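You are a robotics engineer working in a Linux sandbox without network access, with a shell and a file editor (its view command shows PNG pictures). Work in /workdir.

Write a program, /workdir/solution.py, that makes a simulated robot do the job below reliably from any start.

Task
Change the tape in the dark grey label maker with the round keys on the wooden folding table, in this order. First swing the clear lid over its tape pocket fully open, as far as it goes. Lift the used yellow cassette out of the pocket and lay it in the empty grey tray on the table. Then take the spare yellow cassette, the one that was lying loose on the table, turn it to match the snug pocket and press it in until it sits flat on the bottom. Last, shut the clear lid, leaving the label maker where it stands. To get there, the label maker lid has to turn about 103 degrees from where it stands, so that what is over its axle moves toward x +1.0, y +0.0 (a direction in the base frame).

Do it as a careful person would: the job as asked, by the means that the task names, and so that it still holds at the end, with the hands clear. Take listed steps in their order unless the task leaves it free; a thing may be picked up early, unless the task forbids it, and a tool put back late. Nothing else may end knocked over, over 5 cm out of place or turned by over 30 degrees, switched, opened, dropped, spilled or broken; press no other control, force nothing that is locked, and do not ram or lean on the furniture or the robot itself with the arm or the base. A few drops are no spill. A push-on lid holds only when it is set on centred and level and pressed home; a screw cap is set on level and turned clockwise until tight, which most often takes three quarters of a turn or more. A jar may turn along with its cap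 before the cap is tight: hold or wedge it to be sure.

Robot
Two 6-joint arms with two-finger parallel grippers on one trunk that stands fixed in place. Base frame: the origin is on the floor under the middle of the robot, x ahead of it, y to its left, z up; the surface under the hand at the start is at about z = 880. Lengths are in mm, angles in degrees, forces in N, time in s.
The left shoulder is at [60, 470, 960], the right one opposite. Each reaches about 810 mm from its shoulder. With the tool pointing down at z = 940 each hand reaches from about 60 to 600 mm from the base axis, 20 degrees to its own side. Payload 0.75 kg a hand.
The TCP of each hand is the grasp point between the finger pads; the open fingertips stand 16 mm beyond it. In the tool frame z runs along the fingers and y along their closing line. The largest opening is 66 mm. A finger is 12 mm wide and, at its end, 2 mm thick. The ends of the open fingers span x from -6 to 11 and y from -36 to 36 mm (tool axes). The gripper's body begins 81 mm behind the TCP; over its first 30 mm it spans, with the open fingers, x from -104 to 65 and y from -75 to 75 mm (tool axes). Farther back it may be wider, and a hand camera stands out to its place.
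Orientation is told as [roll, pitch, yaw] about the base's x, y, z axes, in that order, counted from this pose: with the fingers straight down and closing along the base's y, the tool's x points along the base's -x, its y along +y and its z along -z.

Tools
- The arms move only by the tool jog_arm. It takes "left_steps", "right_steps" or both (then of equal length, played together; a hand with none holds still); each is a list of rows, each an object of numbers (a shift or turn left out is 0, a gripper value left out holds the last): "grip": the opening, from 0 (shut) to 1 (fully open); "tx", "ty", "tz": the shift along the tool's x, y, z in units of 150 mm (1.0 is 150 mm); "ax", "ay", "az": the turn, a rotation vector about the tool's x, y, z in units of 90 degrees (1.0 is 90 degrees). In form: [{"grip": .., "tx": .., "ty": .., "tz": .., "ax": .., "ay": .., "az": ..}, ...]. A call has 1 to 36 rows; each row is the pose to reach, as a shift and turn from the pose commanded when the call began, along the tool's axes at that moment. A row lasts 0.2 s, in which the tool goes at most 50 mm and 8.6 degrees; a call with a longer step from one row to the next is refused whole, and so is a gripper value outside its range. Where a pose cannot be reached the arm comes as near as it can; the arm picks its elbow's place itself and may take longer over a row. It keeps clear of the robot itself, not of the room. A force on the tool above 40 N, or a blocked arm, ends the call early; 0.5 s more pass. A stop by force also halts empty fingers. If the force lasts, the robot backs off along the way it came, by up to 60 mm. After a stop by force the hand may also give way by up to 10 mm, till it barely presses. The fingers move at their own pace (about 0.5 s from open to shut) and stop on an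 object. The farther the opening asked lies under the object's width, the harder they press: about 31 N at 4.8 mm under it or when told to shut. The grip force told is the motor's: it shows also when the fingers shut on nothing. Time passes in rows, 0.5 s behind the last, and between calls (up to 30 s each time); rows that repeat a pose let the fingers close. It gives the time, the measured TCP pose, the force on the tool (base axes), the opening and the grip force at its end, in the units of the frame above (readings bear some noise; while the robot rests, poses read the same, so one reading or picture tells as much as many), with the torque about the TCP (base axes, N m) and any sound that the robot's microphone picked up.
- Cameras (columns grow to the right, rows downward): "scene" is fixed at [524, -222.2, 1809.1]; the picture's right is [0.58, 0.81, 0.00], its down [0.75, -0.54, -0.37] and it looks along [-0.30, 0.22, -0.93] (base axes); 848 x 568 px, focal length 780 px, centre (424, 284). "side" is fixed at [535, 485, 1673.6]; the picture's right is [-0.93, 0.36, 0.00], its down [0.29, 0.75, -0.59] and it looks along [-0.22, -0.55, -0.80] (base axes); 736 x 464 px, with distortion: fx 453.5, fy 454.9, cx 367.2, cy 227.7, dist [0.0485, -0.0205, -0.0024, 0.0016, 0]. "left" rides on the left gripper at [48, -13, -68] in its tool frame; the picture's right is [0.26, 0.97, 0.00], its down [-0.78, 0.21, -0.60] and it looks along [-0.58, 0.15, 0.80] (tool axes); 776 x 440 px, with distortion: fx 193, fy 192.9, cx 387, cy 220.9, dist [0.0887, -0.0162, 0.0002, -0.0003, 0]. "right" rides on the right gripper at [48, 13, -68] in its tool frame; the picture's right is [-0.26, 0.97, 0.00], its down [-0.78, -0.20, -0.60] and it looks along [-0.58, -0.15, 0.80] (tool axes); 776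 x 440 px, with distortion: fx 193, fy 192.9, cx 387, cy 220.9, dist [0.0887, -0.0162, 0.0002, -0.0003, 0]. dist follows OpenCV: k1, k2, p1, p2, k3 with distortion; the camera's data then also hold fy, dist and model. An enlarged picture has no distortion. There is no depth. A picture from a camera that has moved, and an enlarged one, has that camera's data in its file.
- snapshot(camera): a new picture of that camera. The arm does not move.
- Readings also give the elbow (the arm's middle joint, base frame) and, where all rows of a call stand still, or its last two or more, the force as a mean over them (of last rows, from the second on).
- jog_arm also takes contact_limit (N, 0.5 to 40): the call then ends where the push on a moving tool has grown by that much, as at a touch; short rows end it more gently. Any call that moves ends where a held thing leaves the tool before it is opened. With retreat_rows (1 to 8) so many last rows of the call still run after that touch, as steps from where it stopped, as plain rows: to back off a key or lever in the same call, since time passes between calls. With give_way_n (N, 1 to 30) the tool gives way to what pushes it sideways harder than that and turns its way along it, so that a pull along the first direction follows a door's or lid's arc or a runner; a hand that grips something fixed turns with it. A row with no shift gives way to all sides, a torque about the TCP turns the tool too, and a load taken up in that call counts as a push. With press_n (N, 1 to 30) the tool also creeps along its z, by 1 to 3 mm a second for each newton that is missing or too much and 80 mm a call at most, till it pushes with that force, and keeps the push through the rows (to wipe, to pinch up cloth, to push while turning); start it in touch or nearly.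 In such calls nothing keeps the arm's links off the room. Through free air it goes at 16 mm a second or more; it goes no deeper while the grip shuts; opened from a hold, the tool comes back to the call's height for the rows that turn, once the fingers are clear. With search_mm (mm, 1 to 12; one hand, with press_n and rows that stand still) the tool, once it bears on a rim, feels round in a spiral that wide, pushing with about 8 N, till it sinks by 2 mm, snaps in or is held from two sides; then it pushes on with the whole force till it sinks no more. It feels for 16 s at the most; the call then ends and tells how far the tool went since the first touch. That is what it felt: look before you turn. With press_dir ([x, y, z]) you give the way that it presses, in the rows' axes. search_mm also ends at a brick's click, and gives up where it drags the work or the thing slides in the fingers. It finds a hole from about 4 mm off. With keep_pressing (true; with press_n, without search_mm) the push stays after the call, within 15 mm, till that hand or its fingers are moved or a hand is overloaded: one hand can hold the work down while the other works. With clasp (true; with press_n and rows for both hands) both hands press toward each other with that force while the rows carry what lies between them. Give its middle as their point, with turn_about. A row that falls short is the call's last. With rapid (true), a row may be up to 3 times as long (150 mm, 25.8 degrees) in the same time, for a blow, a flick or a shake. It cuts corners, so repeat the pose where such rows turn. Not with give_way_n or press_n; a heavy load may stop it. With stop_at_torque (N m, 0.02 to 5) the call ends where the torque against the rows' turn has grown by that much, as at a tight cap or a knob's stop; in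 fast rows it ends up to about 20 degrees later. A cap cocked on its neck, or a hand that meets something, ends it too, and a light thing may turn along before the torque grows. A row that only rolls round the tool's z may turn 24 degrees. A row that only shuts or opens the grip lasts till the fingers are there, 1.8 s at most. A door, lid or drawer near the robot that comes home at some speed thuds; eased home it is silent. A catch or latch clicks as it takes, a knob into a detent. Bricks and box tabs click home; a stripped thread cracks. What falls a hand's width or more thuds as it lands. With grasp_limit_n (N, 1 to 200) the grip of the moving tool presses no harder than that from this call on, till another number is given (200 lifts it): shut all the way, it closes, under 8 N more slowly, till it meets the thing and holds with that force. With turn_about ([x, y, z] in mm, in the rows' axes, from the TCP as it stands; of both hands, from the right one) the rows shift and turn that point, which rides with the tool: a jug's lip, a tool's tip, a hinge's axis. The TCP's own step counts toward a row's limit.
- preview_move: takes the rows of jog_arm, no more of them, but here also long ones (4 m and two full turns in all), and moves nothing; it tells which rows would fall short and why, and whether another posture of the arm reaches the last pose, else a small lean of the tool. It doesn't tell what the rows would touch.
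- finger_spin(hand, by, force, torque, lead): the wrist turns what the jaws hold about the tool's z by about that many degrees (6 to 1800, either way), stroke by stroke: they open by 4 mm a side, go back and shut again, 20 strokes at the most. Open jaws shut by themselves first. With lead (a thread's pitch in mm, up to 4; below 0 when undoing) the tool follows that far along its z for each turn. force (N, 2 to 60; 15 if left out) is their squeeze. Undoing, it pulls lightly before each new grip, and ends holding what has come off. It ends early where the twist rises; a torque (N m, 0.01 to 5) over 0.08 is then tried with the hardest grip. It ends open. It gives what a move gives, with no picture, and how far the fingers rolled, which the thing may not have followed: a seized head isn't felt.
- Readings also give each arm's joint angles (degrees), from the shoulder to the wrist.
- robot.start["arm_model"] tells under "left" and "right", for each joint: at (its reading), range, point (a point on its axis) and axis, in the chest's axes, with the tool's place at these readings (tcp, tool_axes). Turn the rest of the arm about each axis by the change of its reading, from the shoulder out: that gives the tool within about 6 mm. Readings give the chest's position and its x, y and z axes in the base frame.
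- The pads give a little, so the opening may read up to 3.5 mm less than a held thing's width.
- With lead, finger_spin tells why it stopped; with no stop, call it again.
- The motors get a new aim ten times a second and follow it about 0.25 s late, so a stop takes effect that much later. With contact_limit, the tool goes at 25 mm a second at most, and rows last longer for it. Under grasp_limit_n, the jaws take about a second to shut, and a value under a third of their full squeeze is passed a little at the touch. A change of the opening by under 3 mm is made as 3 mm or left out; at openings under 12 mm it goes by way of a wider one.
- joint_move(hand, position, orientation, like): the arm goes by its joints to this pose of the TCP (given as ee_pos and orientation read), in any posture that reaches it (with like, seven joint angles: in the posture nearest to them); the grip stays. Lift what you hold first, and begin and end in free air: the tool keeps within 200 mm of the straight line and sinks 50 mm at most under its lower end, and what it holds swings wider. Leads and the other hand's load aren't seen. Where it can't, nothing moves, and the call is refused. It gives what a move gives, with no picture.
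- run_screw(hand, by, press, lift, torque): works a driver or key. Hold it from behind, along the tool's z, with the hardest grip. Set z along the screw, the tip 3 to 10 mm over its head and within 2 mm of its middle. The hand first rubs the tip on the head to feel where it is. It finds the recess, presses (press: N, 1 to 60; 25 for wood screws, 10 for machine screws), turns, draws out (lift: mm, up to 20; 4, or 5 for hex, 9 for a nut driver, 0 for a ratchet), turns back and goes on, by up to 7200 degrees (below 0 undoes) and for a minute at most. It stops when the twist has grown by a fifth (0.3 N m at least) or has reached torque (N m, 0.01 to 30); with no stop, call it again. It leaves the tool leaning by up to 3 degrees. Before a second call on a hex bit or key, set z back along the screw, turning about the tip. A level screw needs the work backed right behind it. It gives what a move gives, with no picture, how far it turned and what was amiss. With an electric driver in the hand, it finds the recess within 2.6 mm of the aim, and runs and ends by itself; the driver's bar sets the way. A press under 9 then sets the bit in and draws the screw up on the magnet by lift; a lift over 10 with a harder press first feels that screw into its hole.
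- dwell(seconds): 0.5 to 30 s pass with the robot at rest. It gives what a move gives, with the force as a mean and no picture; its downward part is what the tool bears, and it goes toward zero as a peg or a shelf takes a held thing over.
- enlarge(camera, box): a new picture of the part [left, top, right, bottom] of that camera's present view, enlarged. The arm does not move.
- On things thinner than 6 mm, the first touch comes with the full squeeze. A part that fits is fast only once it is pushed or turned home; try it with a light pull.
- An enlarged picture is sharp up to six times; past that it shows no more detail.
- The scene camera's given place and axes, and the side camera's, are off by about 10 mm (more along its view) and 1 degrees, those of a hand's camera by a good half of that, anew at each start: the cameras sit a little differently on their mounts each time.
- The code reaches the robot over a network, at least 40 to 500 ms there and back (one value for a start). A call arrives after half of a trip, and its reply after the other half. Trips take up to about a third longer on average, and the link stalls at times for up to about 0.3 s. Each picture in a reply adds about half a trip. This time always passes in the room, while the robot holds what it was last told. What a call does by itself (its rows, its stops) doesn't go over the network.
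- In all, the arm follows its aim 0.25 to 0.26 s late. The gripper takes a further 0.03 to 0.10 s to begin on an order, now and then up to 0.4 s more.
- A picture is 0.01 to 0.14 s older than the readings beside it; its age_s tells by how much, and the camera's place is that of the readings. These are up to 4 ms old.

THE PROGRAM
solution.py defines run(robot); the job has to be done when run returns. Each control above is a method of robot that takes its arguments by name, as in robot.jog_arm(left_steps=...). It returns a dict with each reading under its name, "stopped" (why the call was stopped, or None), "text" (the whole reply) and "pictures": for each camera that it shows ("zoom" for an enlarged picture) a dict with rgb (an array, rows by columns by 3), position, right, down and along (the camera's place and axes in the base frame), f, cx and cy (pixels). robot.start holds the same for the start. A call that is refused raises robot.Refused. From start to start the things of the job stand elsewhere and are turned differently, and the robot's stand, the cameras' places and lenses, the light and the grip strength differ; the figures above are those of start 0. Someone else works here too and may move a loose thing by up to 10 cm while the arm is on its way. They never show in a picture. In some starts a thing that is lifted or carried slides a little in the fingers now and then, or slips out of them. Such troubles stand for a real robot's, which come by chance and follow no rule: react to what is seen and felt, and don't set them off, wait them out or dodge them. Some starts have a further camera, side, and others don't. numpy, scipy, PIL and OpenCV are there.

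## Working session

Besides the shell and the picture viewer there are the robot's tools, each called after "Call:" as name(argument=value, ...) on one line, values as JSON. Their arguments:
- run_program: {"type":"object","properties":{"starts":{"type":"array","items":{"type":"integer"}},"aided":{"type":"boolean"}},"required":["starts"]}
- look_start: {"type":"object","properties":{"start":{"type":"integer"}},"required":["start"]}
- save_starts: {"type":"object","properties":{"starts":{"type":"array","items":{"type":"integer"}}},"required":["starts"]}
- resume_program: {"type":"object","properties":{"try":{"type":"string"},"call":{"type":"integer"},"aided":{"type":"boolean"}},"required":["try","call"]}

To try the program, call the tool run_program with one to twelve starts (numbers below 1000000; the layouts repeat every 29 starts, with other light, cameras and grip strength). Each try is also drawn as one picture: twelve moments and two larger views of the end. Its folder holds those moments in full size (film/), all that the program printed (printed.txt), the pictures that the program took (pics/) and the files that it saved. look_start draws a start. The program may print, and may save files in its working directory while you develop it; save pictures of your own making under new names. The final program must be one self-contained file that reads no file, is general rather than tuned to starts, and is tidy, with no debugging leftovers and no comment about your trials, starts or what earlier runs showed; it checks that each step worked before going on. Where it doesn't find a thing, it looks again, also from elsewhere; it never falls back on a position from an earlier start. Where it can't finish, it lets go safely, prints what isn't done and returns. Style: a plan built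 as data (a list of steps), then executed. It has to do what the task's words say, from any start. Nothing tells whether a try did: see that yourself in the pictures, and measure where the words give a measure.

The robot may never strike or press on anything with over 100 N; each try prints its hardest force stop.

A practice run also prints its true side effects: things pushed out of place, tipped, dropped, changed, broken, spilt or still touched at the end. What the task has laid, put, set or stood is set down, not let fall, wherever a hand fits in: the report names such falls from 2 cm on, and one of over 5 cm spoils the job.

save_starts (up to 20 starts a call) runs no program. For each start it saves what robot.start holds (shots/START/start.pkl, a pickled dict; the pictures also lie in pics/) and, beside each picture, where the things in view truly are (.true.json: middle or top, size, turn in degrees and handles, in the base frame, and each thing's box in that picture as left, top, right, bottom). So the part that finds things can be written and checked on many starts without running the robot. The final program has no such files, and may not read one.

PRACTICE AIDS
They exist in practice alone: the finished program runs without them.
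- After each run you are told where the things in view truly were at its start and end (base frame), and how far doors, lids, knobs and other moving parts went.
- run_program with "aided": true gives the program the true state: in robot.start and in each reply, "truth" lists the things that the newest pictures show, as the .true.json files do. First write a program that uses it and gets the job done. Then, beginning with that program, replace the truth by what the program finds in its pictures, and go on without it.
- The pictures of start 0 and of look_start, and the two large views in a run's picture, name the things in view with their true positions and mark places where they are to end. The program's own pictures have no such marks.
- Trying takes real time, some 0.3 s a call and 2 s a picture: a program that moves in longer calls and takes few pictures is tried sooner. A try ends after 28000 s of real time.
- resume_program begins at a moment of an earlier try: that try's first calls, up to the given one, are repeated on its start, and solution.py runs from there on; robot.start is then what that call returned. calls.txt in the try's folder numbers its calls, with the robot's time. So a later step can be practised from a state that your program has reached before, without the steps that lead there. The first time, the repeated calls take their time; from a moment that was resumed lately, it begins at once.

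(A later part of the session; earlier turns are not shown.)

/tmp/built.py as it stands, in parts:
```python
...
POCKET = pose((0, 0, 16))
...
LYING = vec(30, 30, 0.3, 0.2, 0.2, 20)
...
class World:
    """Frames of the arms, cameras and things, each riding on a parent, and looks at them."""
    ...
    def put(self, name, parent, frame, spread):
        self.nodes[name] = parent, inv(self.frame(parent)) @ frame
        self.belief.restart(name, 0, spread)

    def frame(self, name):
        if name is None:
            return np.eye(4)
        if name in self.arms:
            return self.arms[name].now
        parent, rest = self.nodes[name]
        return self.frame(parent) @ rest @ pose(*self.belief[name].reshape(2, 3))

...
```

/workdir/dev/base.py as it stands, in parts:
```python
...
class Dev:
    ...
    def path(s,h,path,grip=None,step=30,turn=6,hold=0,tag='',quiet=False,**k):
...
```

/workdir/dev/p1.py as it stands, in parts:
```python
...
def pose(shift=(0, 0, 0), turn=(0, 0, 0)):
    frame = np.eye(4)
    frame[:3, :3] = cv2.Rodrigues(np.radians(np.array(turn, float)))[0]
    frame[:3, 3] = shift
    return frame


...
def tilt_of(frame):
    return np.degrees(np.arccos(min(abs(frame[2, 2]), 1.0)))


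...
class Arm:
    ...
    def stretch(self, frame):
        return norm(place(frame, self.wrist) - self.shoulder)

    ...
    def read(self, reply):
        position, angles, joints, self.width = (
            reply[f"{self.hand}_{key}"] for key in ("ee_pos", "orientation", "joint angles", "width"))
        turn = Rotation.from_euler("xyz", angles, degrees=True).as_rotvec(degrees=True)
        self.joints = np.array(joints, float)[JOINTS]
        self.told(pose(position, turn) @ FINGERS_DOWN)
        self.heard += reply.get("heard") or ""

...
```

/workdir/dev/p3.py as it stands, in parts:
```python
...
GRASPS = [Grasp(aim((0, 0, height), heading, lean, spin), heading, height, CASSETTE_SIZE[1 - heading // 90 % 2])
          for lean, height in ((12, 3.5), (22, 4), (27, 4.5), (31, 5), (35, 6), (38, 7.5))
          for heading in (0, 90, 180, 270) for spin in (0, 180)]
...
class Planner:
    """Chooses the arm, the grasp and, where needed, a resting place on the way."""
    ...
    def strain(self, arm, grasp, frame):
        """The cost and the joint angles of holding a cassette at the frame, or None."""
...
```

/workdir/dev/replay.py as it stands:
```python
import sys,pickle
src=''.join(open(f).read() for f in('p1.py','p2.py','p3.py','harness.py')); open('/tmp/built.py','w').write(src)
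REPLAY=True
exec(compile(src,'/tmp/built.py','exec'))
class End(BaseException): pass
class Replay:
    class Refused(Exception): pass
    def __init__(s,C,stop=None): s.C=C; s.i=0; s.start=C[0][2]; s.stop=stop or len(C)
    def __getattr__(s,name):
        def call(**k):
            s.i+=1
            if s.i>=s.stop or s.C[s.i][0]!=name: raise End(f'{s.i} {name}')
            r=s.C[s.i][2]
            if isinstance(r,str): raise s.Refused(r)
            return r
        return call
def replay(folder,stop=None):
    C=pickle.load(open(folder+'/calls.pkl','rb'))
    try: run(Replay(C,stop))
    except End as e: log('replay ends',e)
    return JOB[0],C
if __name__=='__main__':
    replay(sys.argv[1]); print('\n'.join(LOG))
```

```bash
cd /workdir/dev && cat p3.py
```

```text
# ---------------------------------------------------------------- ways to carry a cassette

CARRY_HEIGHT = 42
CLEARANCE = 15
SWING_HEIGHT = 120
# Resting places round the label maker, each with its cost: those in front lie near the table's edge.
Rest = namedtuple("Rest", "frame cost")
RESTS = [Rest(pose((x, y, 0)) @ yawed(yaw), cost) for x, y, yaw, cost in (
    (-195, 0, 0, 4), (-195, -50, 0, 4), (-195, 50, 0, 4), (-15, -125, 0, 0), (-15, -125, -30, 0),
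    (-15, -125, -60, 0), (-15, -125, 90, 0), (-120, 135, 0, 0), (-120, 135, 90, 0))]

# The more a hand leans, the farther it reaches and the less deep it can grip.
Grasp = namedtuple("Grasp", "tool heading height width")
GRASPS = [Grasp(aim((0, 0, height), heading, lean, spin), heading, height, CASSETTE_SIZE[1 - heading // 90 % 2])
          for lean, height in ((12, 3.5), (22, 4), (27, 4.5), (31, 5), (35, 6), (38, 7.5))
          for heading in (0, 90, 180, 270) for spin in (0, 180)]
Transfer = namedtuple("Transfer", "cost arm grasp site target")


class Planner:
    """Chooses the arm, the grasp and, where needed, a resting place on the way."""

    def __init__(self, world):
        self.world, self.arms, self.blocked = world, list(world.arms.values()), []

    def strain(self, arm, grasp, frame):
        """The cost and the joint angles of holding a cassette at the frame, or None."""
        tool = frame @ grasp.tool
        stretch = max(arm.stretch(tool), arm.stretch(raised(tool, 30)))
        jaws = np.vstack([f for back in range(8, -50, -8) for f in fingers(grasp.width + 8, back)])
        hand = place(tool, HAND)
        room = self.world.headroom(hand).min()
        if stretch > FULL_STRETCH or room < 3 or self.world.headroom(place(tool, jaws)).min() < 1:
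            return None
        joints = arm.inverse(tool)
        if joints is None or arm.leeway(joints) < 10 or arm.inverse(arm.above(tool, SWING_HEIGHT), joints) is None:
            return None
        shortfalls = vec((stretch - 545) / 18, (14 - room) / 4, (46 + self.world.level - hand[:, 2].min()) / 6,
                         (25 - arm.leeway(joints)) / 8, (place(tool, arm.wrist) - frame[:3, 3])[0] / 50,
                         (40 - joints[4]) / 12)
        return np.square(shortfalls.clip(0)).sum(), joints

    def handiest(self, frame):
        """The arm and the grasp that get at a cassette with the least strain."""
        options = [(strain[0], arm, grasp) for arm, grasp in itertools.product(self.arms, GRASPS)
                   if (strain := self.strain(arm, grasp, frame))]
        if not options:
            raise Failed("no hand can get at the cassette")
        return min(options, key=lambda option: option[0])[1:]

    def way(self, arm, hold, start, end, joints):
        """Tool poses that take a cassette from over one pose to over another, level and low."""
        start, end = (arm.above(tool, max(CARRY_HEIGHT + self.world.level - (tool @ hold)[2, 3], 0))
                      for tool in (start, end))
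        change = arm.reach(end) - joints
        rough = arm.side * (change[5] - change[0])
        turn = rough + wrapped(yaw_of(end) - yaw_of(start) - rough)
        unturned = turned(end, -turn)
        poses = [turned(between(start, unturned, share), turn * share) for share in np.linspace(0, 1, 13)]
        load = np.vstack([HAND, place(hold, SOLE)])
        lacks = [CLEARANCE - self.world.headroom(place(tool, load), 12).min() for tool in poses]
        poses = [raised(tool, max(0, *lacks[max(i - 1, 0):i + 2])) for i, tool in enumerate(poses)]
        for tool in poses:
            joints = arm.reach(tool, joints)
            if max(lacks) > 35 or arm.leeway(joints) < 6:
                raise Failed("the way is blocked")
        return poses

    def best(self, source, site, targets):
        """The easiest transfer from the source to one of the targets on the site, or None."""
        options = []
        for arm, grasp in itertools.product(self.arms, GRASPS):
            first = self.strain(arm, grasp, source)
            for target in targets if first else ():
                last = self.strain(arm, grasp, self.world.frame(site) @ target)
                if last:
                    cost = first[0] + last[0] + abs(last[1] - first[1]).sum() / 150
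                    cost += (norm(target[:2, 3]) / 20) ** 2 if site == "tray" else 0
                    cost += 8 * sum(grasp.heading == other.heading for other in self.blocked)
                    options.append((Transfer(cost, arm, grasp, site, target), first[1]))
        for transfer, joints in sorted(options, key=lambda option: option[0].cost):
            ends = (frame @ transfer.grasp.tool for frame in (source, self.world.frame(site) @ transfer.target))
            try:
                self.way(transfer.arm, inv(transfer.grasp.tool), *ends, joints)
            except Failed:
                continue
            return transfer
        return None

    def first_leg(self, source, site, targets, rests):
        """The next transfer: straight to a target, or else to the best of the resting places."""
        direct = self.best(source, site, targets)
        legs = [(direct.cost, direct)] if direct else []
        if not direct or direct.cost > 10:
            for rest, cost in rests():
                there = self.best(source, "maker", [rest, rest @ yawed(180)])
                onward = there and self.best(self.world.frame("maker") @ rest, site, targets)
                if onward:
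                    legs.append((8 + cost + there.cost + onward.cost, there))
        if not legs:
            raise Failed("no hand can take the cassette there")
        return min(legs, key=lambda leg: leg[0])[1]


# ---------------------------------------------------------------- the job

IN_POCKET = [POCKET, POCKET @ yawed(180)]
IN_TRAY = [pose((0, y, TRAY_FLOOR)) @ yawed(yaw) for y in (0, -25, 25) for yaw in range(0, 360, 30)]
LID_TOP = 47.6
OFF_CENTRE = 7


class Job:
    def __init__(self, robot):
        self.world = World(robot)
        self.planner = Planner(self.world)
        self.arms = list(self.world.arms.values())
        self.parked, self.calibrated, self.dropped = set(), set(), set()
        self.way_back = None
        self.seated = self.latched = False

    # -- getting about and looking

    def approach(self, arm, goal, opening):
        self.parked.discard(arm)
        if arm.opening != opening:
            arm.grip(opening)
        arm.swing_to(arm.drawn_in(goal, max(arm.stretch(goal) - FULL_STRETCH + 20, 0) * 1.3))

    def park(self, arm):
        if arm in self.parked:
            return
        arm.lift_off()
        if arm.pushing is not None:
            arm.move(raised(arm.now, 12))
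        low = self.world.level + SWING_HEIGHT + 15 - arm.tip[2]
        if low > 10:
            arm.move(arm.above(arm.now, min(low, 30)), arm.above(arm.now, low), pace=16)
        arm.swing_to(aim((170, arm.side * 270, self.world.level + 210), lean=15))
        self.parked.add(arm)

    def park_all(self):
        for arm in self.arms:
            self.park(arm)

    def viewpoints(self):
        """Cameras to look with, one after the other: the fixed ones, then the hands over the table."""
        self.park_all()
        yield from self.world.fixed_cameras
        for arm in self.arms:
            for y in (120, 330):
                self.approach(arm, aim((330, arm.side * y, self.world.level + 200), lean=5), FULL_OPENING)
                yield arm.hand
            self.park(arm)

    def locate(self, name):
        """Measure where a thing is now; search for it if it is not where it was."""
        for camera in self.viewpoints():
            known = name in self.world.nodes and name not in self.dropped
            if known and self.world.look(camera, name) or self.world.find(camera, name):
                self.dropped.discard(name)
                return
        raise Failed(f"the {name} is not to be seen")

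    def see(self, arm, name, *more, **options):
        if not self.world.look(arm.hand, name, *more, **options):
            raise Failed(f"the {arm.hand} hand does not see the {name} where it was")

    def near_and_far(self):
        maker = self.world.frame("maker")[:3, 3]
        return sorted(self.arms, key=lambda arm: norm(arm.shoulder - maker) - 20 * arm.side)

    def survey(self):
        self.park_all()
        for arm in self.arms:
            for lean in (15, 30, 5):
                if arm not in self.calibrated:
                    arm.swing_to(aim((170 + 3 * abs(lean - 15), arm.side * 270, self.world.level + 210), lean=lean))
                    if self.world.calibrate(arm):
                        self.calibrated.add(arm)
        self.locate("maker")
        self.world.put("used", "maker", self.world.frame("maker") @ POCKET, LYING / 5)
        self.locate("tray")
        self.locate("spare")

    def surveyed(self):
        return len(self.calibrated) == 2 and {"maker", "tray", "spare"} <= self.world.nodes.keys()

    # -- the lid

    def lid_angle(self):
        for camera in self.world.fixed_cameras:
            angle = self.world.lid_angle(camera)
            if angle is not None:
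                return angle
        return None

    def at_lid(self, arm, angle, point, lean=45):
        """The pose with the fingertips at a point of the lid's frame, the hand off to its own side."""
        tip = place(pose(HINGE, (0, angle, 0)), vec(*point) * (1, arm.side, 1))
        return arm.leaning(self.world.frame("maker") @ pose(tip, (0, -8, 0)), -90 * arm.side, lean, 180)

    def hold_down(self, arm, force):
        def touch():
            display = self.world.frame("maker") @ pose((-64, 20 * arm.side, 40.5))
            return arm.leaning(display, -55 * arm.side, 40, 90 * arm.side)

        self.approach(arm, arm.above(touch(), 100), 0)
        self.see(arm, "maker")
        arm.move(raised(touch(), 25))
        self.see(arm, "maker")
        arm.settle(raised(touch(), 4), within=2)
        arm.press(force)

    def pull_handle(self, arm, start, end):
        def grip(angle):
            return self.at_lid(arm, angle, HANDLE) @ pose((0, 0, 7))

        self.approach(arm, raised(grip(start), 60) @ pose((0, 0, -50)), 32)
        self.see(arm, "maker")
        arm.move(grip(start) @ pose((0, 0, -35)))
        self.see(arm, "maker")
        arm.settle(grip(start))
        arm.grip(0)
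        try:
            if not 4 < arm.width < 12:
                raise Failed("the fingers missed the lid's handle")
            level = arm.tip[2]
            for pull in range(9, 64, 9):
                arm.move(raised(grip(start), pull), pace=4, free=False)
                if arm.tip[2] > level + 5:
                    break
            sweep = np.arange(end, start, -4)[::-1]
            sweep = sweep[np.argmin([norm(arm.miss(grip(angle))) for angle in sweep]):]
            for part in np.array_split(sweep, 4):
                arm.move(*map(grip, part), pace=4, free=False)
            if arm.width < 4 or norm(arm.miss(grip(end))) > 15:
                raise Failed("the lid did not follow its handle")
        finally:
            arm.move(arm.now, free=False)
            arm.grip(18)
            arm.move(arm.now @ pose((0, 0, -30)))
        arm.move(pose((0, 75 * arm.side, 5)) @ arm.now)
        arm.grip(0)

    def lower_lid(self, arm):
        """Swing the lid down from wherever it stands, with the fingertips behind it."""
        beside, behind = (self.at_lid(arm, WIDE_OPEN, (-75, y, 25), 50) for y in (100, 50))
        self.approach(arm, raised(beside, 40), 0)
        self.see(arm, "maker")
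        arm.move(beside, behind)
        sweep = np.linspace(WIDE_OPEN, 5, 11)
        arm.move(*(self.at_lid(arm, a, (-73, 48, 5), min(30 + a / 3, 50)) for a in sweep), pace=6, free=False)

    def open_lid(self, attempt):
        self.locate("maker")
        angle = self.lid_angle() if attempt else 0
        arm, holder = self.near_and_far()
        if angle is None:
            self.lower_lid(arm)
            self.park(arm)
            angle = 0
        self.hold_down(holder, 18 + 4 * attempt)
        if angle < 45:
            self.pull_handle(arm, max(angle, 0), 58)
            angle = 58
        else:
            self.approach(arm, raised(self.at_lid(arm, angle, (-75, 100, -25)), 40), 0)
            self.see(arm, "maker")
        arm.move(self.at_lid(arm, angle, (-75, 95, -25)), self.at_lid(arm, angle, (-75, 50, -25)))
        sweep = np.linspace(min(angle, WIDE_OPEN - 5), WIDE_OPEN + 1 + 3 * attempt, 6)
        arm.move(*(self.at_lid(arm, a, (-75, 50, -5)) for a in sweep), pace=5, free=False)
        arm.move(self.at_lid(arm, WIDE_OPEN, (-75, 50, -25)), self.at_lid(arm, WIDE_OPEN, (-75, 105, -25)))
        self.park(arm)

    def lid_is_open(self):
        return (self.lid_angle() or 0) > WIDE_OPEN - 2.6

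    def shut_lid(self, attempt):
        self.locate("maker")
        arm = self.near_and_far()[0]
        arm.heard = ""
        self.lower_lid(arm)
        self.see(arm, "maker")
        touch = self.at_lid(arm, 0, (-73, 48, LID_TOP - HINGE[2]), 30)
        for force in (8, 15, 21, 27):
            arm.press(force)
            if "click" in arm.heard:
                break
        self.latched = "click" in arm.heard or abs(arm.miss(touch)[2]) < 2

    def lid_is_shut(self):
        return self.latched and (self.lid_angle() or 0) < 10

    # -- the cassettes

    def rests(self):
        maker = self.world.frame("maker")
        view = self.world.picture("scene", place(maker, box((-240, 110), (-210, 200), (0,))))
        for part in MAKER[-2:]:
            view.cover(place(self.world.relative("maker", "scene camera"), part.corners))
        return [rest for rest in RESTS if self.world.is_bare(view, maker @ rest.frame)]

    def pick(self, name, arm, grasp):
        world = self.world
        planned = world.frame(name)
        self.approach(arm, arm.above(planned @ grasp.tool, SWING_HEIGHT), min(grasp.width + 16, FULL_OPENING))
        for height in (None, 32):
            if height:
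                arm.move(arm.above(world.frame(name) @ grasp.tool, height))
            if world.nodes[name][0] == "maker":
                world.look(arm.hand, "maker")
            self.see(arm, name, (LYING / 20, LYING, TUMBLED / 3))
            if not self.planner.strain(arm, grasp, world.frame(name)):
                raise Failed(f"the {name} cassette does not lie as it did")
        tool = world.frame(name) @ grasp.tool
        arm.settle(raised(tool, CASSETTE_SIZE[2] + 6 - grasp.height), within=1.2)
        if arm.sink(tool) > 5:
            self.planner.blocked.append(grasp)
            raise Failed(f"the fingers did not get down beside the {name} cassette")
        arm.grip(0)
        if abs(arm.width + 1 - grasp.width) > 4:
            arm.grip(FULL_OPENING)
            raise Failed(f"the fingers missed the {name} cassette")
        self.way_back = Transfer(0, arm, grasp, "table", world.relative(name, "table"))
        world.put(name, arm.hand, arm.now @ inv(grasp.tool), HELD)
        arm.move(raised(tool, 32), pace=8)
        self.check_hold(name, arm, grasp)

    def check_hold(self, name, arm, grasp):
        if arm.width < grasp.width - 8:
            raise Failed(f"the {name} cassette slipped out of the fingers")
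        self.world.look(arm.hand, name, (HELD / 2, HELD * 2), radius=0)

    def carry(self, name, transfer):
        world, (_, arm, grasp, site, target) = self.world, transfer

        def goal():
            return world.frame(site) @ target @ inv(world.relative(name, arm.hand))

        def travel():
            arm.move(*self.planner.way(arm, world.relative(name, arm.hand), arm.now, goal(), arm.posture), pace=14)

        travel()
        if site in SHAPES and not world.look(arm.hand, site, least=0.7 if site == "tray" else None):
            before = world.frame(site)
            seen = any(world.look(camera, site) or world.find(camera, site) for camera in world.fixed_cameras)
            if norm((world.frame(site) - before)[:2, 3]) > 10:
                travel()
            if not seen:
                self.see(arm, site, least=0.45)
        self.check_hold(name, arm, grasp)
        arm.settle(raised(goal(), 28), within=2)
        self.check_hold(name, arm, grasp)
        end = goal()
        if arm.sink(raised(end, -2.5), within=4.5) > 7.5:
            raise Failed(f"the {name} cassette did not get down to its place")
        arm.grip(min(grasp.width + 16, FULL_OPENING))
        world.put(name, site, world.frame(site) @ target, LYING / 10)
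        arm.move(raised(end, 30), pace=7)

    def bring(self, name, site, targets):
        """Take a cassette to one of the targets on a site, by way of a resting place if need be."""
        for _ in range(3):
            self.locate(site)
            self.locate(name)
            if self.lies_in_pocket(name) and norm(self.to_middle(name)) > OFF_CENTRE:
                self.press_on(name)
                self.park_all()
            transfer = self.planner.first_leg(self.world.frame(name), site, targets, self.rests)
            self.pick(name, transfer.arm, transfer.grasp)
            self.carry(name, transfer)
            self.planner.blocked.clear()
            if any(transfer.target is target for target in targets):
                return

    def press_on(self, name):
        """Press on a cassette in the pocket; if it lies off the middle, slide it there by its top."""
        world = self.world
        arm, grasp = self.planner.handiest(world.frame("maker") @ POCKET)

        def touch():
            top = place(world.relative(name, "maker"), (0, 0, CASSETTE_SIZE[2] + 2))
            return world.frame("maker") @ pose(top - (0, 0, grasp.height)) @ grasp.tool

        self.approach(arm, arm.above(touch(), SWING_HEIGHT), 0)
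        self.see(arm, "maker")
        arm.move(raised(touch(), 30))
        self.see(arm, "maker")
        self.see(arm, name)
        arm.settle(raised(touch(), 7), within=3)
        if norm(self.to_middle(name)) > OFF_CENTRE - 2:
            arm.press(3, self.to_middle(name))
        else:
            arm.press(8)
        arm.lift_off()
        arm.move(arm.above(touch(), 50))
        self.see(arm, "maker")
        self.see(arm, name, (TUMBLED / 8, LYING))

    def to_middle(self, name):
        return (self.world.frame("maker") - self.world.frame(name))[:3, 3] * (1, 1, 0)

    def lies_in(self, name, site, half, floor):
        frame = self.world.relative(name, site)
        corners = place(frame, CASSETTE[0].corners)
        return (abs(corners[:, :2]) < half).all() and abs(frame[2, 3] - floor) < 3 and tilt_of(frame) < 5

    def lies_in_pocket(self, name):
        return self.lies_in(name, "maker", (36, 64), POCKET[2, 3])

    def remove_used(self, attempt):
        if not self.used_is_in_tray():
            self.bring("used", "tray", IN_TRAY)

    def used_is_in_tray(self):
        self.locate("tray")
        self.locate("used")
        return self.lies_in("used", "tray", (60, 90), TRAY_FLOOR)

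    def insert_spare(self, attempt):
        self.bring("spare", "maker", IN_POCKET)

    def spare_matches_pocket(self):
        return self.lies_in_pocket("spare") and abs(wrapped(yaw_of(self.world.relative("spare", "maker")), 180)) < 8

    def spare_is_in_pocket(self):
        self.locate("maker")
        self.locate("spare")
        return self.spare_matches_pocket()

    def seat_spare(self, attempt):
        if attempt and not self.spare_is_in_pocket():
            self.insert_spare(attempt)
            self.park_all()
        self.press_on("spare")
        self.seated = self.spare_matches_pocket() and norm(self.to_middle("spare")) < OFF_CENTRE

    def spare_is_seated(self):
        return self.seated

    # -- after each step

    def let_go(self):
        """Put back what a hand still holds, or else set it down, and take both hands clear."""
        world = self.world
        for name, arm in world.held().items():
            arm.grip(0)
            if arm.width > CASSETTE_SIZE[0] - 8:
                try:
                    self.carry(name, self.way_back)
                    continue
                except Failed as trouble:
                    print(f"putting the {name} cassette back: {trouble}")
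            if arm.width > CASSETTE_SIZE[0] - 8:
                arm.sink(raised(arm.now, -world.clearance(world.frame(name)) - 2.5), within=4.5)
                arm.grip(FULL_OPENING)
            world.put(name, "table", world.frame(name), LYING)
            self.dropped.add(name)
        self.park_all()


Step = namedtuple("Step", "words do check tries")
PLAN = [
    Step("find the label maker, the tray and the spare cassette", lambda job, _: job.survey(), Job.surveyed, 2),
    Step("swing the lid fully open", Job.open_lid, Job.lid_is_open, 3),
    Step("lay the used cassette in the tray", Job.remove_used, Job.used_is_in_tray, 5),
    Step("put the spare cassette in the pocket", Job.insert_spare, Job.spare_is_in_pocket, 5),
    Step("press the spare cassette flat", Job.seat_spare, Job.spare_is_seated, 5),
    Step("shut the lid", Job.shut_lid, Job.lid_is_shut, 3),
    Step("see that the used cassette still lies in the tray", Job.remove_used, Job.used_is_in_tray, 2),
]


def carry_out(robot, job, step):
    """Do a step, take the hands clear and check it, till it holds or its tries are used up."""
    def guarded(action, *arguments):
        try:
            return action(job, *arguments)
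        except (Failed, robot.Refused) as trouble:
            print(f"{step.words}: {trouble}")
            return False

    for attempt in range(step.tries):
        guarded(step.do, attempt)
        guarded(Job.let_go)
        if guarded(step.check):
            return True
        print(f"{step.words}: not done yet")
    return False


def run(robot):
    job = Job(robot)
    for number, step in enumerate(PLAN):
        if not carry_out(robot, job, step):
            print("Not done:", "; ".join(rest.words for rest in PLAN[number:]))
            return
    print("The tape is changed and the lid is shut.")
```

```bash
cd /workdir/dev && cat corner.py && cat harness.py && cat build.sh && ls ../runs | tail -12 && for s in 27 16 25; do echo "=== $s"; wc -l ../runs/022_start$s/log.txt; cat ../runs/022_start$s/printed.txt | head -20; done
```

```text
# ======================= dev: push each cassette into a corner of the pocket once
CORNERS = [(-9, -27), (9, 27), (-9, 27), (9, -27), (0, 28), (-9, -24)]
def _corner(job, name):
    k = (int(abs(job.world.robot.start['left_ee_pos'][0]) * 10) + (name == 'spare') * 3) % len(CORNERS)
    off = job.world.frame('maker')[:3, :3] @ vec(*CORNERS[k], 0); plain = job.to_middle
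    log('>> cornering', name, CORNERS[k]); job.to_middle = lambda n: plain(n) + off
    try:
        for _ in range(2):
            if norm(job.to_middle(name)) > 6: job.press_on(name); job.park_all()
    except Failed as e: log('>> cornering failed', e); job.park_all()
    finally: del job.to_middle
    log('>> cornered', job.world.relative(name, 'maker')[:3, 3], REC.truth())
_carry2 = carry_out
def carry_out(robot, job, step):
    if step.words.startswith('lay the used'): _corner(job, 'used')
    if step.words.startswith('press the spare'): _corner(job, 'spare')
    return _carry2(robot, job, step)


# ======================= dev harness
import pickle, traceback, sys
np.set_printoptions(precision=1, suppress=True, linewidth=200)
LOG = []
def log(*a): LOG.append(' '.join(str(x) for x in a).replace('np.float64', ''))
class Recorder:
    def __init__(s, robot):
        s._r = robot; s.start = robot.start; s.Refused = robot.Refused; s.calls = [('start', {}, dict(robot.start))]; s.T = {}
        s._note(robot.start)
    def _note(s, r):
        for t in r.get('truth') or []: s.T[t['name']] = t
    def __getattr__(s, name):
        def call(**k):
            try: r = getattr(s._r, name)(**k)
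            except s.Refused as e:
                s.calls.append((name, k, 'refused:' + str(e))); raise
            s.calls.append((name, k, dict(r))); s._note(r); return r
        return call
    def fresh(s):
        t = s.truth(); old = getattr(s, '_old', '') if '_old' in s.__dict__ else ''; s._old = t
        return '' if t == old else t
    def truth(s):
        T = s.T
        if not T: return ''
        g = lambda n, k: T.get(n, {}).get(k); i = lambda v: [int(x) for x in v] if v else None
        c = lambda n: f"{i(g(n,'centre'))} {g(n,'yaw')} t{g(n,'tilt')}"
        return f"| lid {g('label maker lid','now')} bay {i(g('label maker tape bay','top'))} {g('label maker tape bay','yaw')} t{g('label maker','tilt')} U{c('label tape cassette')} S{c('spare tape cassette')}".replace('.0 ', ' ').replace(', ', ',')
def _wrap(cls, name, after):
    f = getattr(cls, name)
    def g(self, *a, **k):
        try: r = f(self, *a, **k)
        except Exception as e:
            log(len(REC.calls) - 1, '!!', name, repr(e)); raise
        after(self, r, *a, **k); return r
    setattr(cls, name, g)
LAST = [0]
def _arm(tag):
    def after(a, r, *args, **k):
        w = JOB[0].world; rep = REC.calls[-1][2]
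        if a.hand + '_ft_force' not in rep or tag == 'lift_off' and LAST[0] == len(REC.calls): return
        LAST[0] = len(REC.calls)
        goal = args[-1] if tag in ('move', 'swing_to') else None
        tip = place(inv(w.frame('maker')), a.tip) if 'maker' in w.nodes else a.tip
        log(len(REC.calls) - 1, tag, a.hand[0], tip, f'e{a.miss(goal)}' if goal is not None else '', f'w{a.width}', f"F{np.array(rep[a.hand + '_ft_force']).round()}", *[f"other{np.array(rep[o.hand + '_ft_force']).round()}" for o in w.arms.values() if o is not a and o.bearing is not None], rep.get('heard') or '', REC.fresh())
    return after
for _n in ('move', 'press', 'grip', 'swing_to', 'lift_off'): _wrap(Arm, _n, _arm(_n))
SH = []
_wrap(World, 'align', lambda w, r, *a: SH.append(f'{r[0]:.2f}'))
def _obs(w, r, view, name, parts, *a, **k):
    F = w.frame(name); par = w.nodes.get(name, (None,))[0]
    rel = inv(GRASP[0].tool @ w.relative(name, par)) if par in w.arms and name in SHAPES else None
    log(len(REC.calls) - 1, '  obs', view.camera, name, 'OK' if r else 'NO', ','.join(SH), F[:3, 3], round(yaw_of(F), 1), f't{tilt_of(F):.1f}', '' if rel is None else f'hold {rel[:3,3]} {turn_of(rel)}'); SH.clear()
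_wrap(World, 'observe', _obs)
_wrap(World, 'lid_angle', lambda w, r, c: log(len(REC.calls) - 1, '  lid', c, r, REC.truth()))
GRASP = [None]
def _leg(p, t, *a, **k):
    GRASP[0] = t.grasp; z = t.grasp.tool[:3, 2]
    log('  plan', t.arm.hand, 'cost', round(t.cost, 1), 'head', round(np.degrees(np.arctan2(z[1], z[0]))), 'lean', round(tilt_of(t.grasp.tool)), 'spin', 180 * (t.grasp.tool[2, 0] > 0), t.site, t.target[:3, 3], round(yaw_of(t.target)))
_wrap(Planner, 'first_leg', _leg)
JOB = [None]
_init = Job.__init__
def _i(self, robot): JOB[0] = self; _init(self, robot)
Job.__init__ = _i
_carry = carry_out
def carry_out(robot, job, step):
    log('==', step.words); return _carry(robot, job, step)
_run = run
def run(robot):
    global REC
    REC = Recorder(robot); LOG.clear()
    try: _run(REC)
    except Exception: traceback.print_exc(file=sys.stdout)
    finally:
        if not globals().get('REPLAY'):
            pickle.dump(REC.calls, open('calls.pkl', 'wb')); open('log.txt', 'w').write('\n'.join(LOG) + '\n')
cat p1.py p2.py p3.py harness.py > ../solution.py
019_start24
020_start22
020_start24
021_start1173
021_start2250
021_start25
021_start26
021_start27
021_start28
022_start16
022_start25
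022_start27
=== 27
256 ../runs/022_start27/log.txt
lay the used cassette in the tray: no hand can take the cassette there
lay the used cassette in the tray: not done yet
press the spare cassette flat: not done yet
The tape is changed and the lid is shut.
=== 16
86 ../runs/022_start16/log.txt
Traceback (most recent call last):
  File "solution.py", line 1413, in _corner
    if norm(job.to_middle(name)) > 6: job.press_on(name); job.park_all()
                                                          ~~~~~~~~~~~~^^
  File "solution.py", line 971, in park_all
    self.park(arm)
    ~~~~~~~~~^^^^^
  File "solution.py", line 965, in park
    arm.move(arm.above(arm.now, min(low, 30)), arm.above(arm.now, low), pace=16)
    ~~~~~~~~^^^^^^^^^^^^^^^^^^^^^^^^^^^^^^^^^^^^^^^^^^^^^^^^^^^^^^^^^^^^^^^^^^^^
  File "solution.py", line 1359, in g
    try: r = f(self, *a, **k)
             ~^^^^^^^^^^^^^^^
  File "solution.py", line 482, in move
    joints = self.reach(between(start, goal, (i + 1) / count), joints)
  File "solution.py", line 386, in reach
    raise Failed(f"the {self.hand} arm cannot reach the place")
<run_path>.Failed: the left arm cannot reach the place

During handling of the above exception, another exception occurred:
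=== 25
281 ../runs/022_start25/log.txt
lay the used cassette in the tray: no hand can take the cassette there
lay the used cassette in the tray: not done yet
press the spare cassette flat: not done yet
The tape is changed and the lid is shut.
```

```bash
cd /workdir/dev && sed -n 128,215p p1.py
```

```text
        return np.sqrt(change @ np.linalg.solve(self.cov[np.ix_(slot, slot)], change))

    def accept(self, names, cov, prior):
        """Pass a fit on to all that is tied to the named groups."""
        slot = np.concatenate([self.slots[name] for name in names])
        before = self.cov[np.ix_(slot, slot)]
        gain = self.cov[:, slot] @ inv(before)
        self.mean = prior + gain @ (self.mean - prior)[slot]
        self.cov = self.cov + gain @ (cov - before) @ gain.T
        self.cov = (self.cov + self.cov.T) / 2


# ---------------------------------------------------------------- pictures

def chroma(rgb, more, less):
    return 255 * (rgb[..., more] - rgb[..., less]) / (rgb[..., more] + rgb[..., less] + 30)


SHADES = {  # about 1 more inside a part of that shade than just outside it, or over
    "bright": lambda rgb: rgb.mean(-1) / 25,
    "dark": lambda rgb: -rgb.mean(-1) / 12,
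    "red": lambda rgb: (rgb[..., 0] - rgb[..., 2]) / 25,
    "green": lambda rgb: (rgb[..., 1] - rgb[..., 2]) / 12,
    "grey": lambda rgb: chroma(rgb, 2, 0) / 20,
    "yellow": lambda rgb: chroma(rgb, 1, 2) / 25,
}

# A part with a like edge close by is only sought once the fit is within its reach.
Part = namedtuple("Part", "shade corners reach", defaults=[np.inf])
Edges = namedtuple("Edges", "points pixels normals found")


def border(flat, corners, gap):
    """Points along the convex hull of flat, taken from corners, and their outward normals."""
    first = cv2.convexHull(np.float32(flat), returnPoints=False).ravel()
    second = np.roll(first, -1)
    ends = np.r_[0, np.cumsum(norm(corners[second] - corners[first], axis=1))]
    along = np.arange(gap / 2, ends[-1], gap)
    side = np.searchsorted(ends, along) - 1
    share = ((along - ends[side]) / (ends[side + 1] - ends[side]))[:, None]
    first, second = first[side], second[side]
    normals = (flat[second] - flat[first])[:, ::-1] * (1, -1)
    return (corners[first] * (1 - share) + corners[second] * share,
            normals / norm(normals, axis=1, keepdims=True))


def in_front(corners, depth=5):
    """The corners of that part of a convex body which lies before the camera."""
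    front, back = corners[corners[:, 2] >= depth], corners[corners[:, 2] < depth, None]
    cuts = front + (back - front) * (front[:, 2:] - depth) / (front[:, 2:] - back[..., 2:])
    return np.vstack([front, cuts.reshape(-1, 3)])


class View:
    """An enlarged picture. Its methods take points and frames in the camera's axes."""

    def __init__(self, camera, picture):
        self.camera = camera
        self.rgb = picture["rgb"].astype(np.float32)
        self.told = pose_from_axes(picture["position"], [picture[k] for k in ("right", "down", "along")])
        self.focal, self.centre = picture["f"], vec(picture["cx"], picture["cy"])

    def project(self, points):
        return points[..., :2] / np.maximum(points[..., 2:], 1.0) * self.focal + self.centre

    def sample(self, pixels):
        pixels = np.clip(pixels, -9, 9999).astype(np.float32)
        return cv2.remap(self.rgb, pixels[..., 0], pixels[..., 1], cv2.INTER_LINEAR,
                         borderValue=(np.nan,) * 3)

    def cover(self, corners):
        """Blank out a convex body that hides what lies behind it."""
        if corners[:, 2].max() < 6:
            return
        hull = cv2.convexHull(np.int32(self.project(in_front(corners))))
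        mask = cv2.fillConvexPoly(np.zeros(self.rgb.shape[:2], np.uint8), hull, 1)
        self.rgb[cv2.dilate(mask, np.ones((5, 5), np.uint8)) > 0] = np.nan

    def edges(self, parts, frame, reach, gap):
        """For each visible point of the parts' outlines, the best edge within reach."""
        out = [(np.zeros((0, 3)), np.zeros((0, 2)), np.zeros((0, 2)), np.zeros(0, bool))]
        for shade, corners, widest in parts:
            seen = in_front(place(frame, corners))
            if reach > widest or len(seen) < 4 or np.ptp(seen, axis=0).max() < gap:
                continue
            points, normals = border(self.project(seen), seen, gap)
            pixels = self.project(points)
            strides = normals * np.maximum(reach * self.focal / points[:, 2:], 5)
```

```bash
cd /workdir/dev && sed -n '/lay the used/,$p' ../runs/022_start16/log.txt | cut -c1-220 | head -40; grep -n ">> cornering" ../runs/022_start16/log.txt; tail -32 ../runs/022_start16/log.txt | cut -c1-220
```

```text
58:>> cornering used (-9, -24)
85:>> cornering failed the left arm cannot reach the place
57 swing_to r [-339.5 -268.8  204.5] e[ 1.2  3.8 -4.4] w0.0 F[ 4. 10.  6.]  
58   obs scene maker OK 0.68,0.68,0.68,0.68,0.26,0.25,0.16 [511.6   0.9 880.5] -0.6 t0.2 
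59   lid scene 104.71498289492975 | lid 105 bay [511,0,896] -91 t0 U[511,0,905] -91 t0 S[357,153,889] 148 t0
>> cornering used (-9, -24)
60 swing_to l [-66.2  24.1 145.5] e[ -3.9   0.5 -10.3] w0.0 F[-15.  22.  -8.]  
61   obs left maker OK 0.75 [512.8  -0.6 882. ] -0.7 t0.2 
62 move l [-1.6 -1.7 63.9] e[-1.5 -1.6 -2.1] w0.0 F[-19.  28.  -7.]  
63   obs left maker OK 0.73 [512.7  -0.6 882. ] -0.7 t0.2 
64   obs left used OK 1.00 [512.7  -0.3 898. ] -0.8 t0.2 
65 move l [-0.2 -0.2 45.5] e[-0.1 -0.5  2.5] w0.0 F[ 22. -32.   3.]  
66 press l [ -6.3 -11.4  36.7]  w0.0 F[-14.  25.   7.]  | lid 105 bay [511,0,896] -91 t0 U[507,-12,905] -90 t0 S[357,153,889] 148 t0
68 lift_off l [ -9.1 -20.1  56.4]  w0.0 F[-18.  28.  -5.]  | lid 105 bay [511,0,896] -91 t0 U[503,-15,905] -90 t0 S[357,153,889] 148 t0
69 move l [-15.6   4.2  88.7] e[-1.4 -1.1  2.7] w0.0 F[ 19. -30.   4.]  
70   obs left maker OK 0.75 [512.8  -0.7 882. ] -0.6 t0.2 
71   obs left used OK 0.31,0.88 [509.9  -9.  897.7] 0.5 t0.4 
72 move l [-22.3  15.5 134.5] e[ 0.3  0.9 -0.3] w0.0 F[ 15. -20.   3.]  
73 swing_to l [-344.4  263.7  206.1] e[ 1.9 -3.2 -2.9] w0.0 F[  5. -10.   6.]  
74 swing_to l [-74.1  21.8 145.2] e[ -4.4   0.6 -10.3] w0.0 F[-14.  22.  -8.]  
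75   obs left maker OK 0.73 [513.1  -0.7 881.9] -0.9 t0.2 
76 move l [-5.  -7.9 64.2] e[-0.7  2.5 -1.6] w0.0 F[-13.  19.  -3.]  
77   obs left maker OK 0.70,0.00,0.70,0.12,0.00 [513.2  -1.  881.8] -0.7 t0.2 
78   obs left used OK 0.95 [508.2 -12.8 897.8] 0.2 t0.2 
79 move l [ -3.4 -13.1  45.7] e[ 1.5 -1.2  2.8] w0.0 F[ 1.  1. -5.]  
80 move l [ -4.1 -12.1  41.5] e[ 0.8 -0.2 -1.4] w0.0 F[ 16. -23.  -0.]  
81 press l [ -9.9 -19.3  37. ]  w0.0 F[-17.  28.  -0.]  | lid 105 bay [511,0,896] -91 t0 U[502,-19,905] -90 t0 S[357,153,889] 148 t0
82 lift_off l [-10.4 -22.7  48.6]  w0.0 F[-17.  29.  -6.]  | lid 105 bay [511,0,896] -91 t0 U[501,-19,905] -90 t0 S[357,153,889] 148 t0
83 move l [-17.9  -6.8  84.4] e[ 1.  -0.1 -1.5] w0.0 F[  8. -14.  -3.]  
84   obs left maker OK 0.69,0.12,0.69,0.00,0.00,0.11,0.10 [513.1  -0.8 881.8] -0.8 t0.2 
85   obs left used OK 0.94 [506.  -16.3 898.2] 0.3 t0.1 
85 !! move Failed('the left arm cannot reach the place')
>> cornering failed the left arm cannot reach the place
85 !! move Failed('the left arm cannot reach the place')
```

```bash
cd /workdir/dev && grep -n ">>\|==\|!!\|press\|obs.*\(used\|spare\)" ../runs/022_start27/log.txt | cut -c1-200 | head -90
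```

```text
1:== find the label maker, the tray and the spare cassette
17:18   obs scene spare OK 1.00 [425.  246.5 879.2] 21.9 t0.1 
18:== swing the lid fully open
27:27 press r [-62.5 -18.4  40.9]  w0.0 F[ 5.  6. 24.]  | lid -0 bay [461,1,896] -90 t0 U[461,1,905] -90 t0 S[437,244,889] 112 t0
57:>> cornering used (-9, 27)
62:63   obs left used OK 1.00 [460.4   4.2 895.9] -0.2 t0.2 
64:65 press l [-12.6  26.9  36.4]  w0.0 F[ 11. -19.   8.]  | lid 105 bay [461,-1,896] -91 t0 U[451,23,905] -91 t0 S[437,244,889] 112 t0
68:69   obs left used OK 0.00,0.94 [453.1  21.1 897.1] -1.2 t1.7 
75:76   obs left used OK 0.97 [452.   25.5 897. ] -0.1 t1.5 
79:80 press l [-9.5 23.6 38.5]  w0.0 F[ 12. -21.   9.]  | lid 105 bay [461,0,896] -90 t0 U[451,25,905] -90 t0 S[437,244,889] 112 t0
83:84   obs left used OK 0.86 [451.6  29.4 896.6] 0.1 t1.3 
86:>> cornered [-8.5 24.9 16.5] | lid 105 bay [461,0,896] -90 t0 U[451,27,905] -90 t0 S[437,244,889] 112 t0
87:== lay the used cassette in the tray
89:88   obs scene used OK 0.83 [448.9  31.5 897.6] -0.3 t0.9 
91:90   obs scene used OK 0.83 [448.7  31.5 898. ] -0.3 t1.2 
96:95   obs left used OK 0.94 [448.7  31.3 897.1] -0.0 t1.0 
100:99 press l [ 1.   3.2 39.1]  w0.0 F[-11.  19.   7.]  | lid 105 bay [461,0,896] -90 t0 U[462,5,905] -90 t0 S[437,244,889] 112 t0
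104:104   obs left used OK 0.29,1.00 [457.2  16.9 895. ] 0.8 t1.6 
107:107 !! first_leg Failed('no hand can take the cassette there')
109:109   obs scene used OK 0.75 [459.2   8.7 894.5] -0.1 t1.2 
111:111   obs scene used OK 0.75 [459.    8.7 894.4] -0.1 t1.3 
113:113   obs scene used OK 0.75 [458.9   8.6 894.5] -0.1 t1.4 
118:117   obs right used OK 1.00 [458.8   7.7 895.8] 0.3 t1.2 
121:120   obs right used OK 1.00 [457.9   6.5 896.3] 0.3 t0.9 
130:129   obs right used OK 0.52 [457.6   7.3 934.4] 0.5 t1.7 hold [-0.9 -0.1 -1.8] [-0.2 -0.8  0.1]
133:132   obs right used OK 0.52 [ 291.  -278.2  916.6] -27.3 t1.6 hold [-1.8  0.  -0.8] [-0.3 -2.2 -0.1]
136:135   obs right used OK 0.61 [ 296.2 -273.4  911.6] -28.1 t0.2 hold [-2.   0.  -0.7] [-0.3 -2.2 -0.3]
143:142   obs scene used OK 0.64,0.64,0.26,0.33,0.22,0.20,0.17 [ 296.2 -273.2  883.8] -28.6 t0.2 
144:== put the spare cassette in the pocket
146:144   obs scene spare OK 0.99 [432.7 247.3 879.1] 21.7 t0.2 
150:147   obs left spare OK 0.90 [433.7 247.1 879. ] 21.6 t0.2 
152:149   obs left spare OK 0.70 [434.5 246.9 879.4] 21.6 t0.2 
159:156   obs left spare OK 0.49 [434.2 245.7 908.6] 21.9 t4.2 hold [0.3 0.  3. ] [ 0.  -4.1  0. ]
162:159   obs left spare OK 0.53 [454.9   2.8 931.5] -0.5 t2.8 hold [1.5 0.  5.1] [ 0.2 -6.2  0.1]
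164:161   obs left spare OK 0.54 [456.9   2.3 923.8] -0.5 t0.7 hold [1.4 0.1 5.1] [ 0.2 -6.4  0.2]
171:168   obs scene spare OK 0.75 [458.3   1.3 895.8] -0.3 t0.3 
172:>> cornering spare (-9, -24)
178:174   obs left spare OK 1.00 [457.9   1.8 895.8] -0.4 t0.3 
182:178 press l [ -4.  -18.6  36.1]  w0.0 F[-9. 21.  7.]  | lid 105 bay [461,0,896] -90 t0 U[298,-276,893] -119 t0 S[458,-18,905] 90 t0
186:183   obs left spare OK 0.27,0.88 [457.1  -8.9 895.1] 1.3 t1.0 
193:190   obs left spare OK 0.92 [455.3 -13.5 895.5] 0.6 t0.8 
196:193 press l [ -5.5 -20.7  36.5]  w0.0 F[-12.  24.  -1.]  | lid 105 bay [461,0,896] -90 t0 U[298,-276,893] -119 t0 S[453,-23,905] 90 t0
200:197   obs left spare OK 0.93 [452.5 -17.  895.8] 0.4 t0.9 
203:>> cornered [ -5.2 -20.3  16. ] | lid 105 bay [461,0,896] -90 t0 U[298,-276,893] -119 t0 S[452,-24,905] 90 t0
204:== press the spare cassette flat
209:204   obs left spare OK 0.95 [451.7 -19.  896.1] 0.1 t0.6 
212:207 press l [-1.5 -4.4 36.9]  w0.0 F[ 11. -22.   9.]  | lid 105 bay [461,0,896] -90 t0 U[298,-276,893] -119 t0 S[457,-7,905] 90 t0
216:211   obs left spare OK 0.35,1.00 [451.2  -8.2 897.3] -1.5 t0.9 
220:215   obs scene spare OK 0.74 [454.1  -2.4 896.8] -0.4 t0.1 
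225:220   obs left spare OK 0.99 [453.8  -2.2 896.8] -0.5 t0.1 
230:225 press l [-2.4 -6.7 37.3]  w0.0 F[ 10. -22.  11.]  | lid 105 bay [461,0,896] -90 t0 U[298,-276,893] -119 t0 S[458,-5,905] 90 t0
234:229   obs left spare OK 0.99 [454.4  -1.6 896.9] -0.6 t0.3 
237:== shut the lid
244:238 press l [-28.9  48.8  48.2]  w0.0 F[ 9. -5. 14.] click | lid -0 bay [461,0,896] -90 t0 U[298,-276,893] -119 t0 S[458,-4,905] 90 t0
252:== see that the used cassette still lies in the tray
254:248   obs scene used OK 0.65,0.65,0.65,0.65,0.65,0.52,0.65 [ 295.2 -273.1  882.9] -28.7 t0.2 
256:250   obs scene used OK 0.63,0.63,0.63,0.63,0.63,0.62,0.63 [ 295.1 -273.1  882.9] -28.7 t0.2 
```

```bash
cd /workdir/dev && cat tplan.py && cat dry.py | head -50 && python3 - <<'E'
import glob,json,pickle
rows=[]
for f in sorted(glob.glob('/workdir/shots/*/pics/*scene*.true.json')):
    T=json.load(open(f)); T=T if isinstance(T,list) else T.get('things',T)
    b=[t for t in T if t['name']=='label maker tape bay']
    if b: rows.append((int(f.split('/')[3]),b[0]['top'][:2],b[0]['yaw']))
print(sorted(rows))
E
```

```text
from replay import *
import json,glob,time,replay as rp
for n in range(int(sys.argv[1]),20,2):
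    st=pickle.load(open(f'../shots/{n}/start.pkl','rb')); T={}
    for f in glob.glob(f'../shots/{n}/pics/*.true.json'):
        for t in json.load(open(f))['things']: T[t['name']]=t
    class R: start=st; calls=[]
    rp.REC=R
    w=World(R); P=Planner(w)
    for k,tn in(('maker','label maker tape bay'),('spare','spare tape cassette'),('tray','odds and ends tray')):
        t=T[tn]; w.put(k,'table',pose((*(t.get('top') or t['centre'])[:2],880))@yawed(t['yaw']+90),LYING)
    LOG.clear(); t0=time.time()
    for src,site,tg in((w.frame('maker')@POCKET,'tray',IN_TRAY),(w.frame('spare'),'maker',IN_POCKET)):
        for i in range(3):
            try: t=P.first_leg(src,site,tg,lambda:RESTS)
            except Exception as e: log('FAIL',e); break
            src=w.frame(t.site)@t.target
            if any(t.target is x for x in tg): break
    print(n,w.frame('maker')[:2,3],f'{time.time()-t0:.0f}s',' |'.join(l.replace('  plan','').replace('cost ','c').replace('head ','h').replace('lean ','l').replace('spin ','s') for l in LOG).replace('  ',' '))
# kinematic dry run of the lid and seat steps over a grid of maker places
from replay import *
st=pickle.load(open('../shots/0/start.pkl','rb'))
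class R:
    start=st
    class Refused(Exception): pass
STAT={}
def send(self,frames,**o):
    for f in frames:
        j=self.inverse(f,self.joints)
        if j is None: raise Failed(f'{self.hand} cmd unreachable')
        self.joints=j
        STAT['stretch']=max(STAT['stretch'],self.stretch(f)); STAT['lee']=min(STAT['lee'],self.leeway(j)); STAT['wrist']=min(STAT['wrist'],abs(j[4]))
    self.command=frames[-1]
    if 'press_n' not in o and self.bearing is None: self.joints=j+self.lag(j)
    self.width=7 if self.opening==0 else self.opening; self.heard='click'
def swing(self,g):
    self.joints=self.reach(g); self.command=g; self.pushing=None
Arm.send=send; Arm.swing_to=swing
Job.see=lambda *a,**k:None; Job.locate=lambda s,n:s.park_all()
World.lid_angle=lambda s,c:ANG[0]
def _nolog(*a): pass
src=''.join(open(f).read() for f in('p1.py','p2.py','p3.py')); exec(compile(src,'/tmp/built.py','exec'))
Arm.send=send; Arm.swing_to=swing
Job.see=lambda *a,**k:None; Job.locate=lambda s,n:s.park_all()
World.lid_angle=lambda s,c:ANG[0]
ANG=[0]
for x in (410,460,510,560):
  for y in (-100,-50,0,50,100,150):
    out=[]
    for name,ang in (('open_lid',0),('seat_spare',0),('shut_lid',105)):
        j=Job(R); ANG[0]=ang; STAT.update(stretch=0,lee=999,wrist=999)
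        j.world.put('maker','table',pose((x,y,880)),LYING); j.world.put('spare','maker',pose((x,y,896)),LYING)
        try: getattr(j,name)(0); out.append(f"ok s{STAT['stretch']:.0f} l{STAT['lee']:.0f} w{STAT['wrist']:.0f}")
        except Failed as e: out.append(str(e)+' @'+','.join(str(f.lineno) for f in traceback.extract_tb(sys.exc_info()[2])[1:3]))
    print(x,y,out)
[(0, [460.0, 100.0], -90.0), (1, [460.0, 50.0], -90.0), (2, [460.0, 100.0], -90.0), (3, [460.0, 50.0], -90.0), (4, [460.0, 50.0], -90.0), (5, [460.0, 50.0], -90.0), (6, [510.0, 50.0], -90.0), (7, [460.0, 0.0], -90.0), (8, [460.0, 50.0], -90.0), (9, [460.0, -50.0], -90.0), (10, [510.0, 50.0], -90.0), (11, [460.0, 50.0], -90.0), (12, [460.0, 50.0], -90.0), (13, [460.0, 50.0], -90.0), (14, [460.0, 50.0], -90.0), (15, [460.0, 50.0], -90.0), (16, [510.0, 0.0], -90.0), (17, [460.0, 50.0], -90.0), (18, [460.0, 0.0], -90.0), (19, [460.0, 50.0], -90.0)]
```

```bash
cd /workdir/dev && cat > /tmp/tp.py <<'E'
import sys,pickle; sys.path.insert(0,'/workdir/dev')
src=''.join(open('/workdir/dev/'+f).read() for f in('p1.py','p2.py','p3.py')); exec(compile(src,'/tmp/built.py','exec'))
np.set_printoptions(precision=0, suppress=True, linewidth=200)
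for n,(x,y) in ((16,(510,0)),(6,(510,50)),(7,(460,0)),(9,(460,-50))):
    st=pickle.load(open(f'/workdir/shots/{n}/start.pkl','rb'))
    class R: start=st
    w=World(R); P=Planner(w); w.put('maker','table',pose((x,y,880)),LYING)
    F=w.frame('maker')@POCKET
    opts=sorted([(s[0],a,g) for a,g in itertools.product(P.arms,GRASPS) if (s:=P.strain(a,g,F))],key=lambda o:o[0])
    print(x,y,w.arms['left'].limits[2])
    for c,a,g in opts[:7]:
        print('  ',round(c,1),a.hand,g.heading,round(tilt_of(g.tool)),'spin',180*(g.tool[2,0]>0),np.array([[a.stretch(pose((dx,dy,h-g.height))@F@g.tool) for dx,dy in((0,0),(10,30),(10,-30),(-10,-30))] for h in (18,50)]).ravel())
E
python3 /tmp/tp.py | head -40
```

```text
510 0 [  2. 178.]
   10.6 right 0 35 spin 0 [589. 619. 571. 560. 597. 626. 579. 568.]
   10.7 left 0 35 spin 0 [589. 571. 619. 608. 597. 579. 626. 616.]
   11.9 right 0 38 spin 0 [582. 612. 564. 553. 590. 620. 572. 561.]
   11.9 left 0 38 spin 0 [582. 564. 612. 602. 590. 572. 620. 609.]
510 50 [  2. 178.]
   1.2 left 0 31 spin 0 [560. 544. 588. 577. 569. 553. 597. 585.]
   2.0 left 0 27 spin 180 [565. 549. 593. 581. 574. 558. 602. 590.]
   2.6 left 0 27 spin 0 [570. 554. 598. 586. 579. 564. 607. 595.]
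   2.9 left 0 35 spin 0 [550. 534. 579. 567. 559. 543. 587. 576.]
   4.2 left 0 22 spin 180 [577. 563. 606. 594. 587. 572. 615. 603.]
   5.9 left 0 38 spin 0 [543. 526. 572. 561. 551. 535. 580. 569.]
   6.5 left 0 22 spin 0 [583. 568. 611. 598. 592. 578. 620. 607.]
460 0 [  2. 178.]
   2.9 right 0 31 spin 0 [571. 601. 552. 541. 580. 609. 561. 550.]
   3.0 left 0 31 spin 0 [571. 552. 601. 591. 580. 561. 609. 600.]
   4.0 right 0 27 spin 180 [575. 605. 556. 546. 584. 613. 566. 555.]
   4.0 left 0 27 spin 180 [576. 557. 605. 595. 584. 566. 614. 604.]
   4.1 right 0 35 spin 0 [563. 593. 543. 533. 571. 601. 552. 542.]
   4.1 left 0 35 spin 0 [563. 543. 593. 583. 571. 552. 601. 592.]
   4.8 right 0 27 spin 0 [580. 609. 561. 550. 589. 618. 570. 560.]
460 -50 [  2. 178.]
   0.0 right 0 27 spin 0 [540. 569. 523. 511. 549. 578. 533. 521.]
   0.1 right 0 31 spin 0 [530. 560. 513. 501. 540. 569. 523. 511.]
   0.1 right 0 22 spin 180 [547. 576. 530. 518. 557. 585. 540. 529.]
   0.2 right 0 27 spin 180 [535. 564. 518. 506. 545. 573. 528. 516.]
   1.4 right 0 22 spin 0 [552. 581. 535. 523. 562. 590. 546. 534.]
   2.6 right 0 35 spin 0 [521. 551. 503. 492. 530. 560. 513. 502.]
   3.0 right 0 12 spin 180 [572. 600. 556. 544. 582. 609. 567. 554.]
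```

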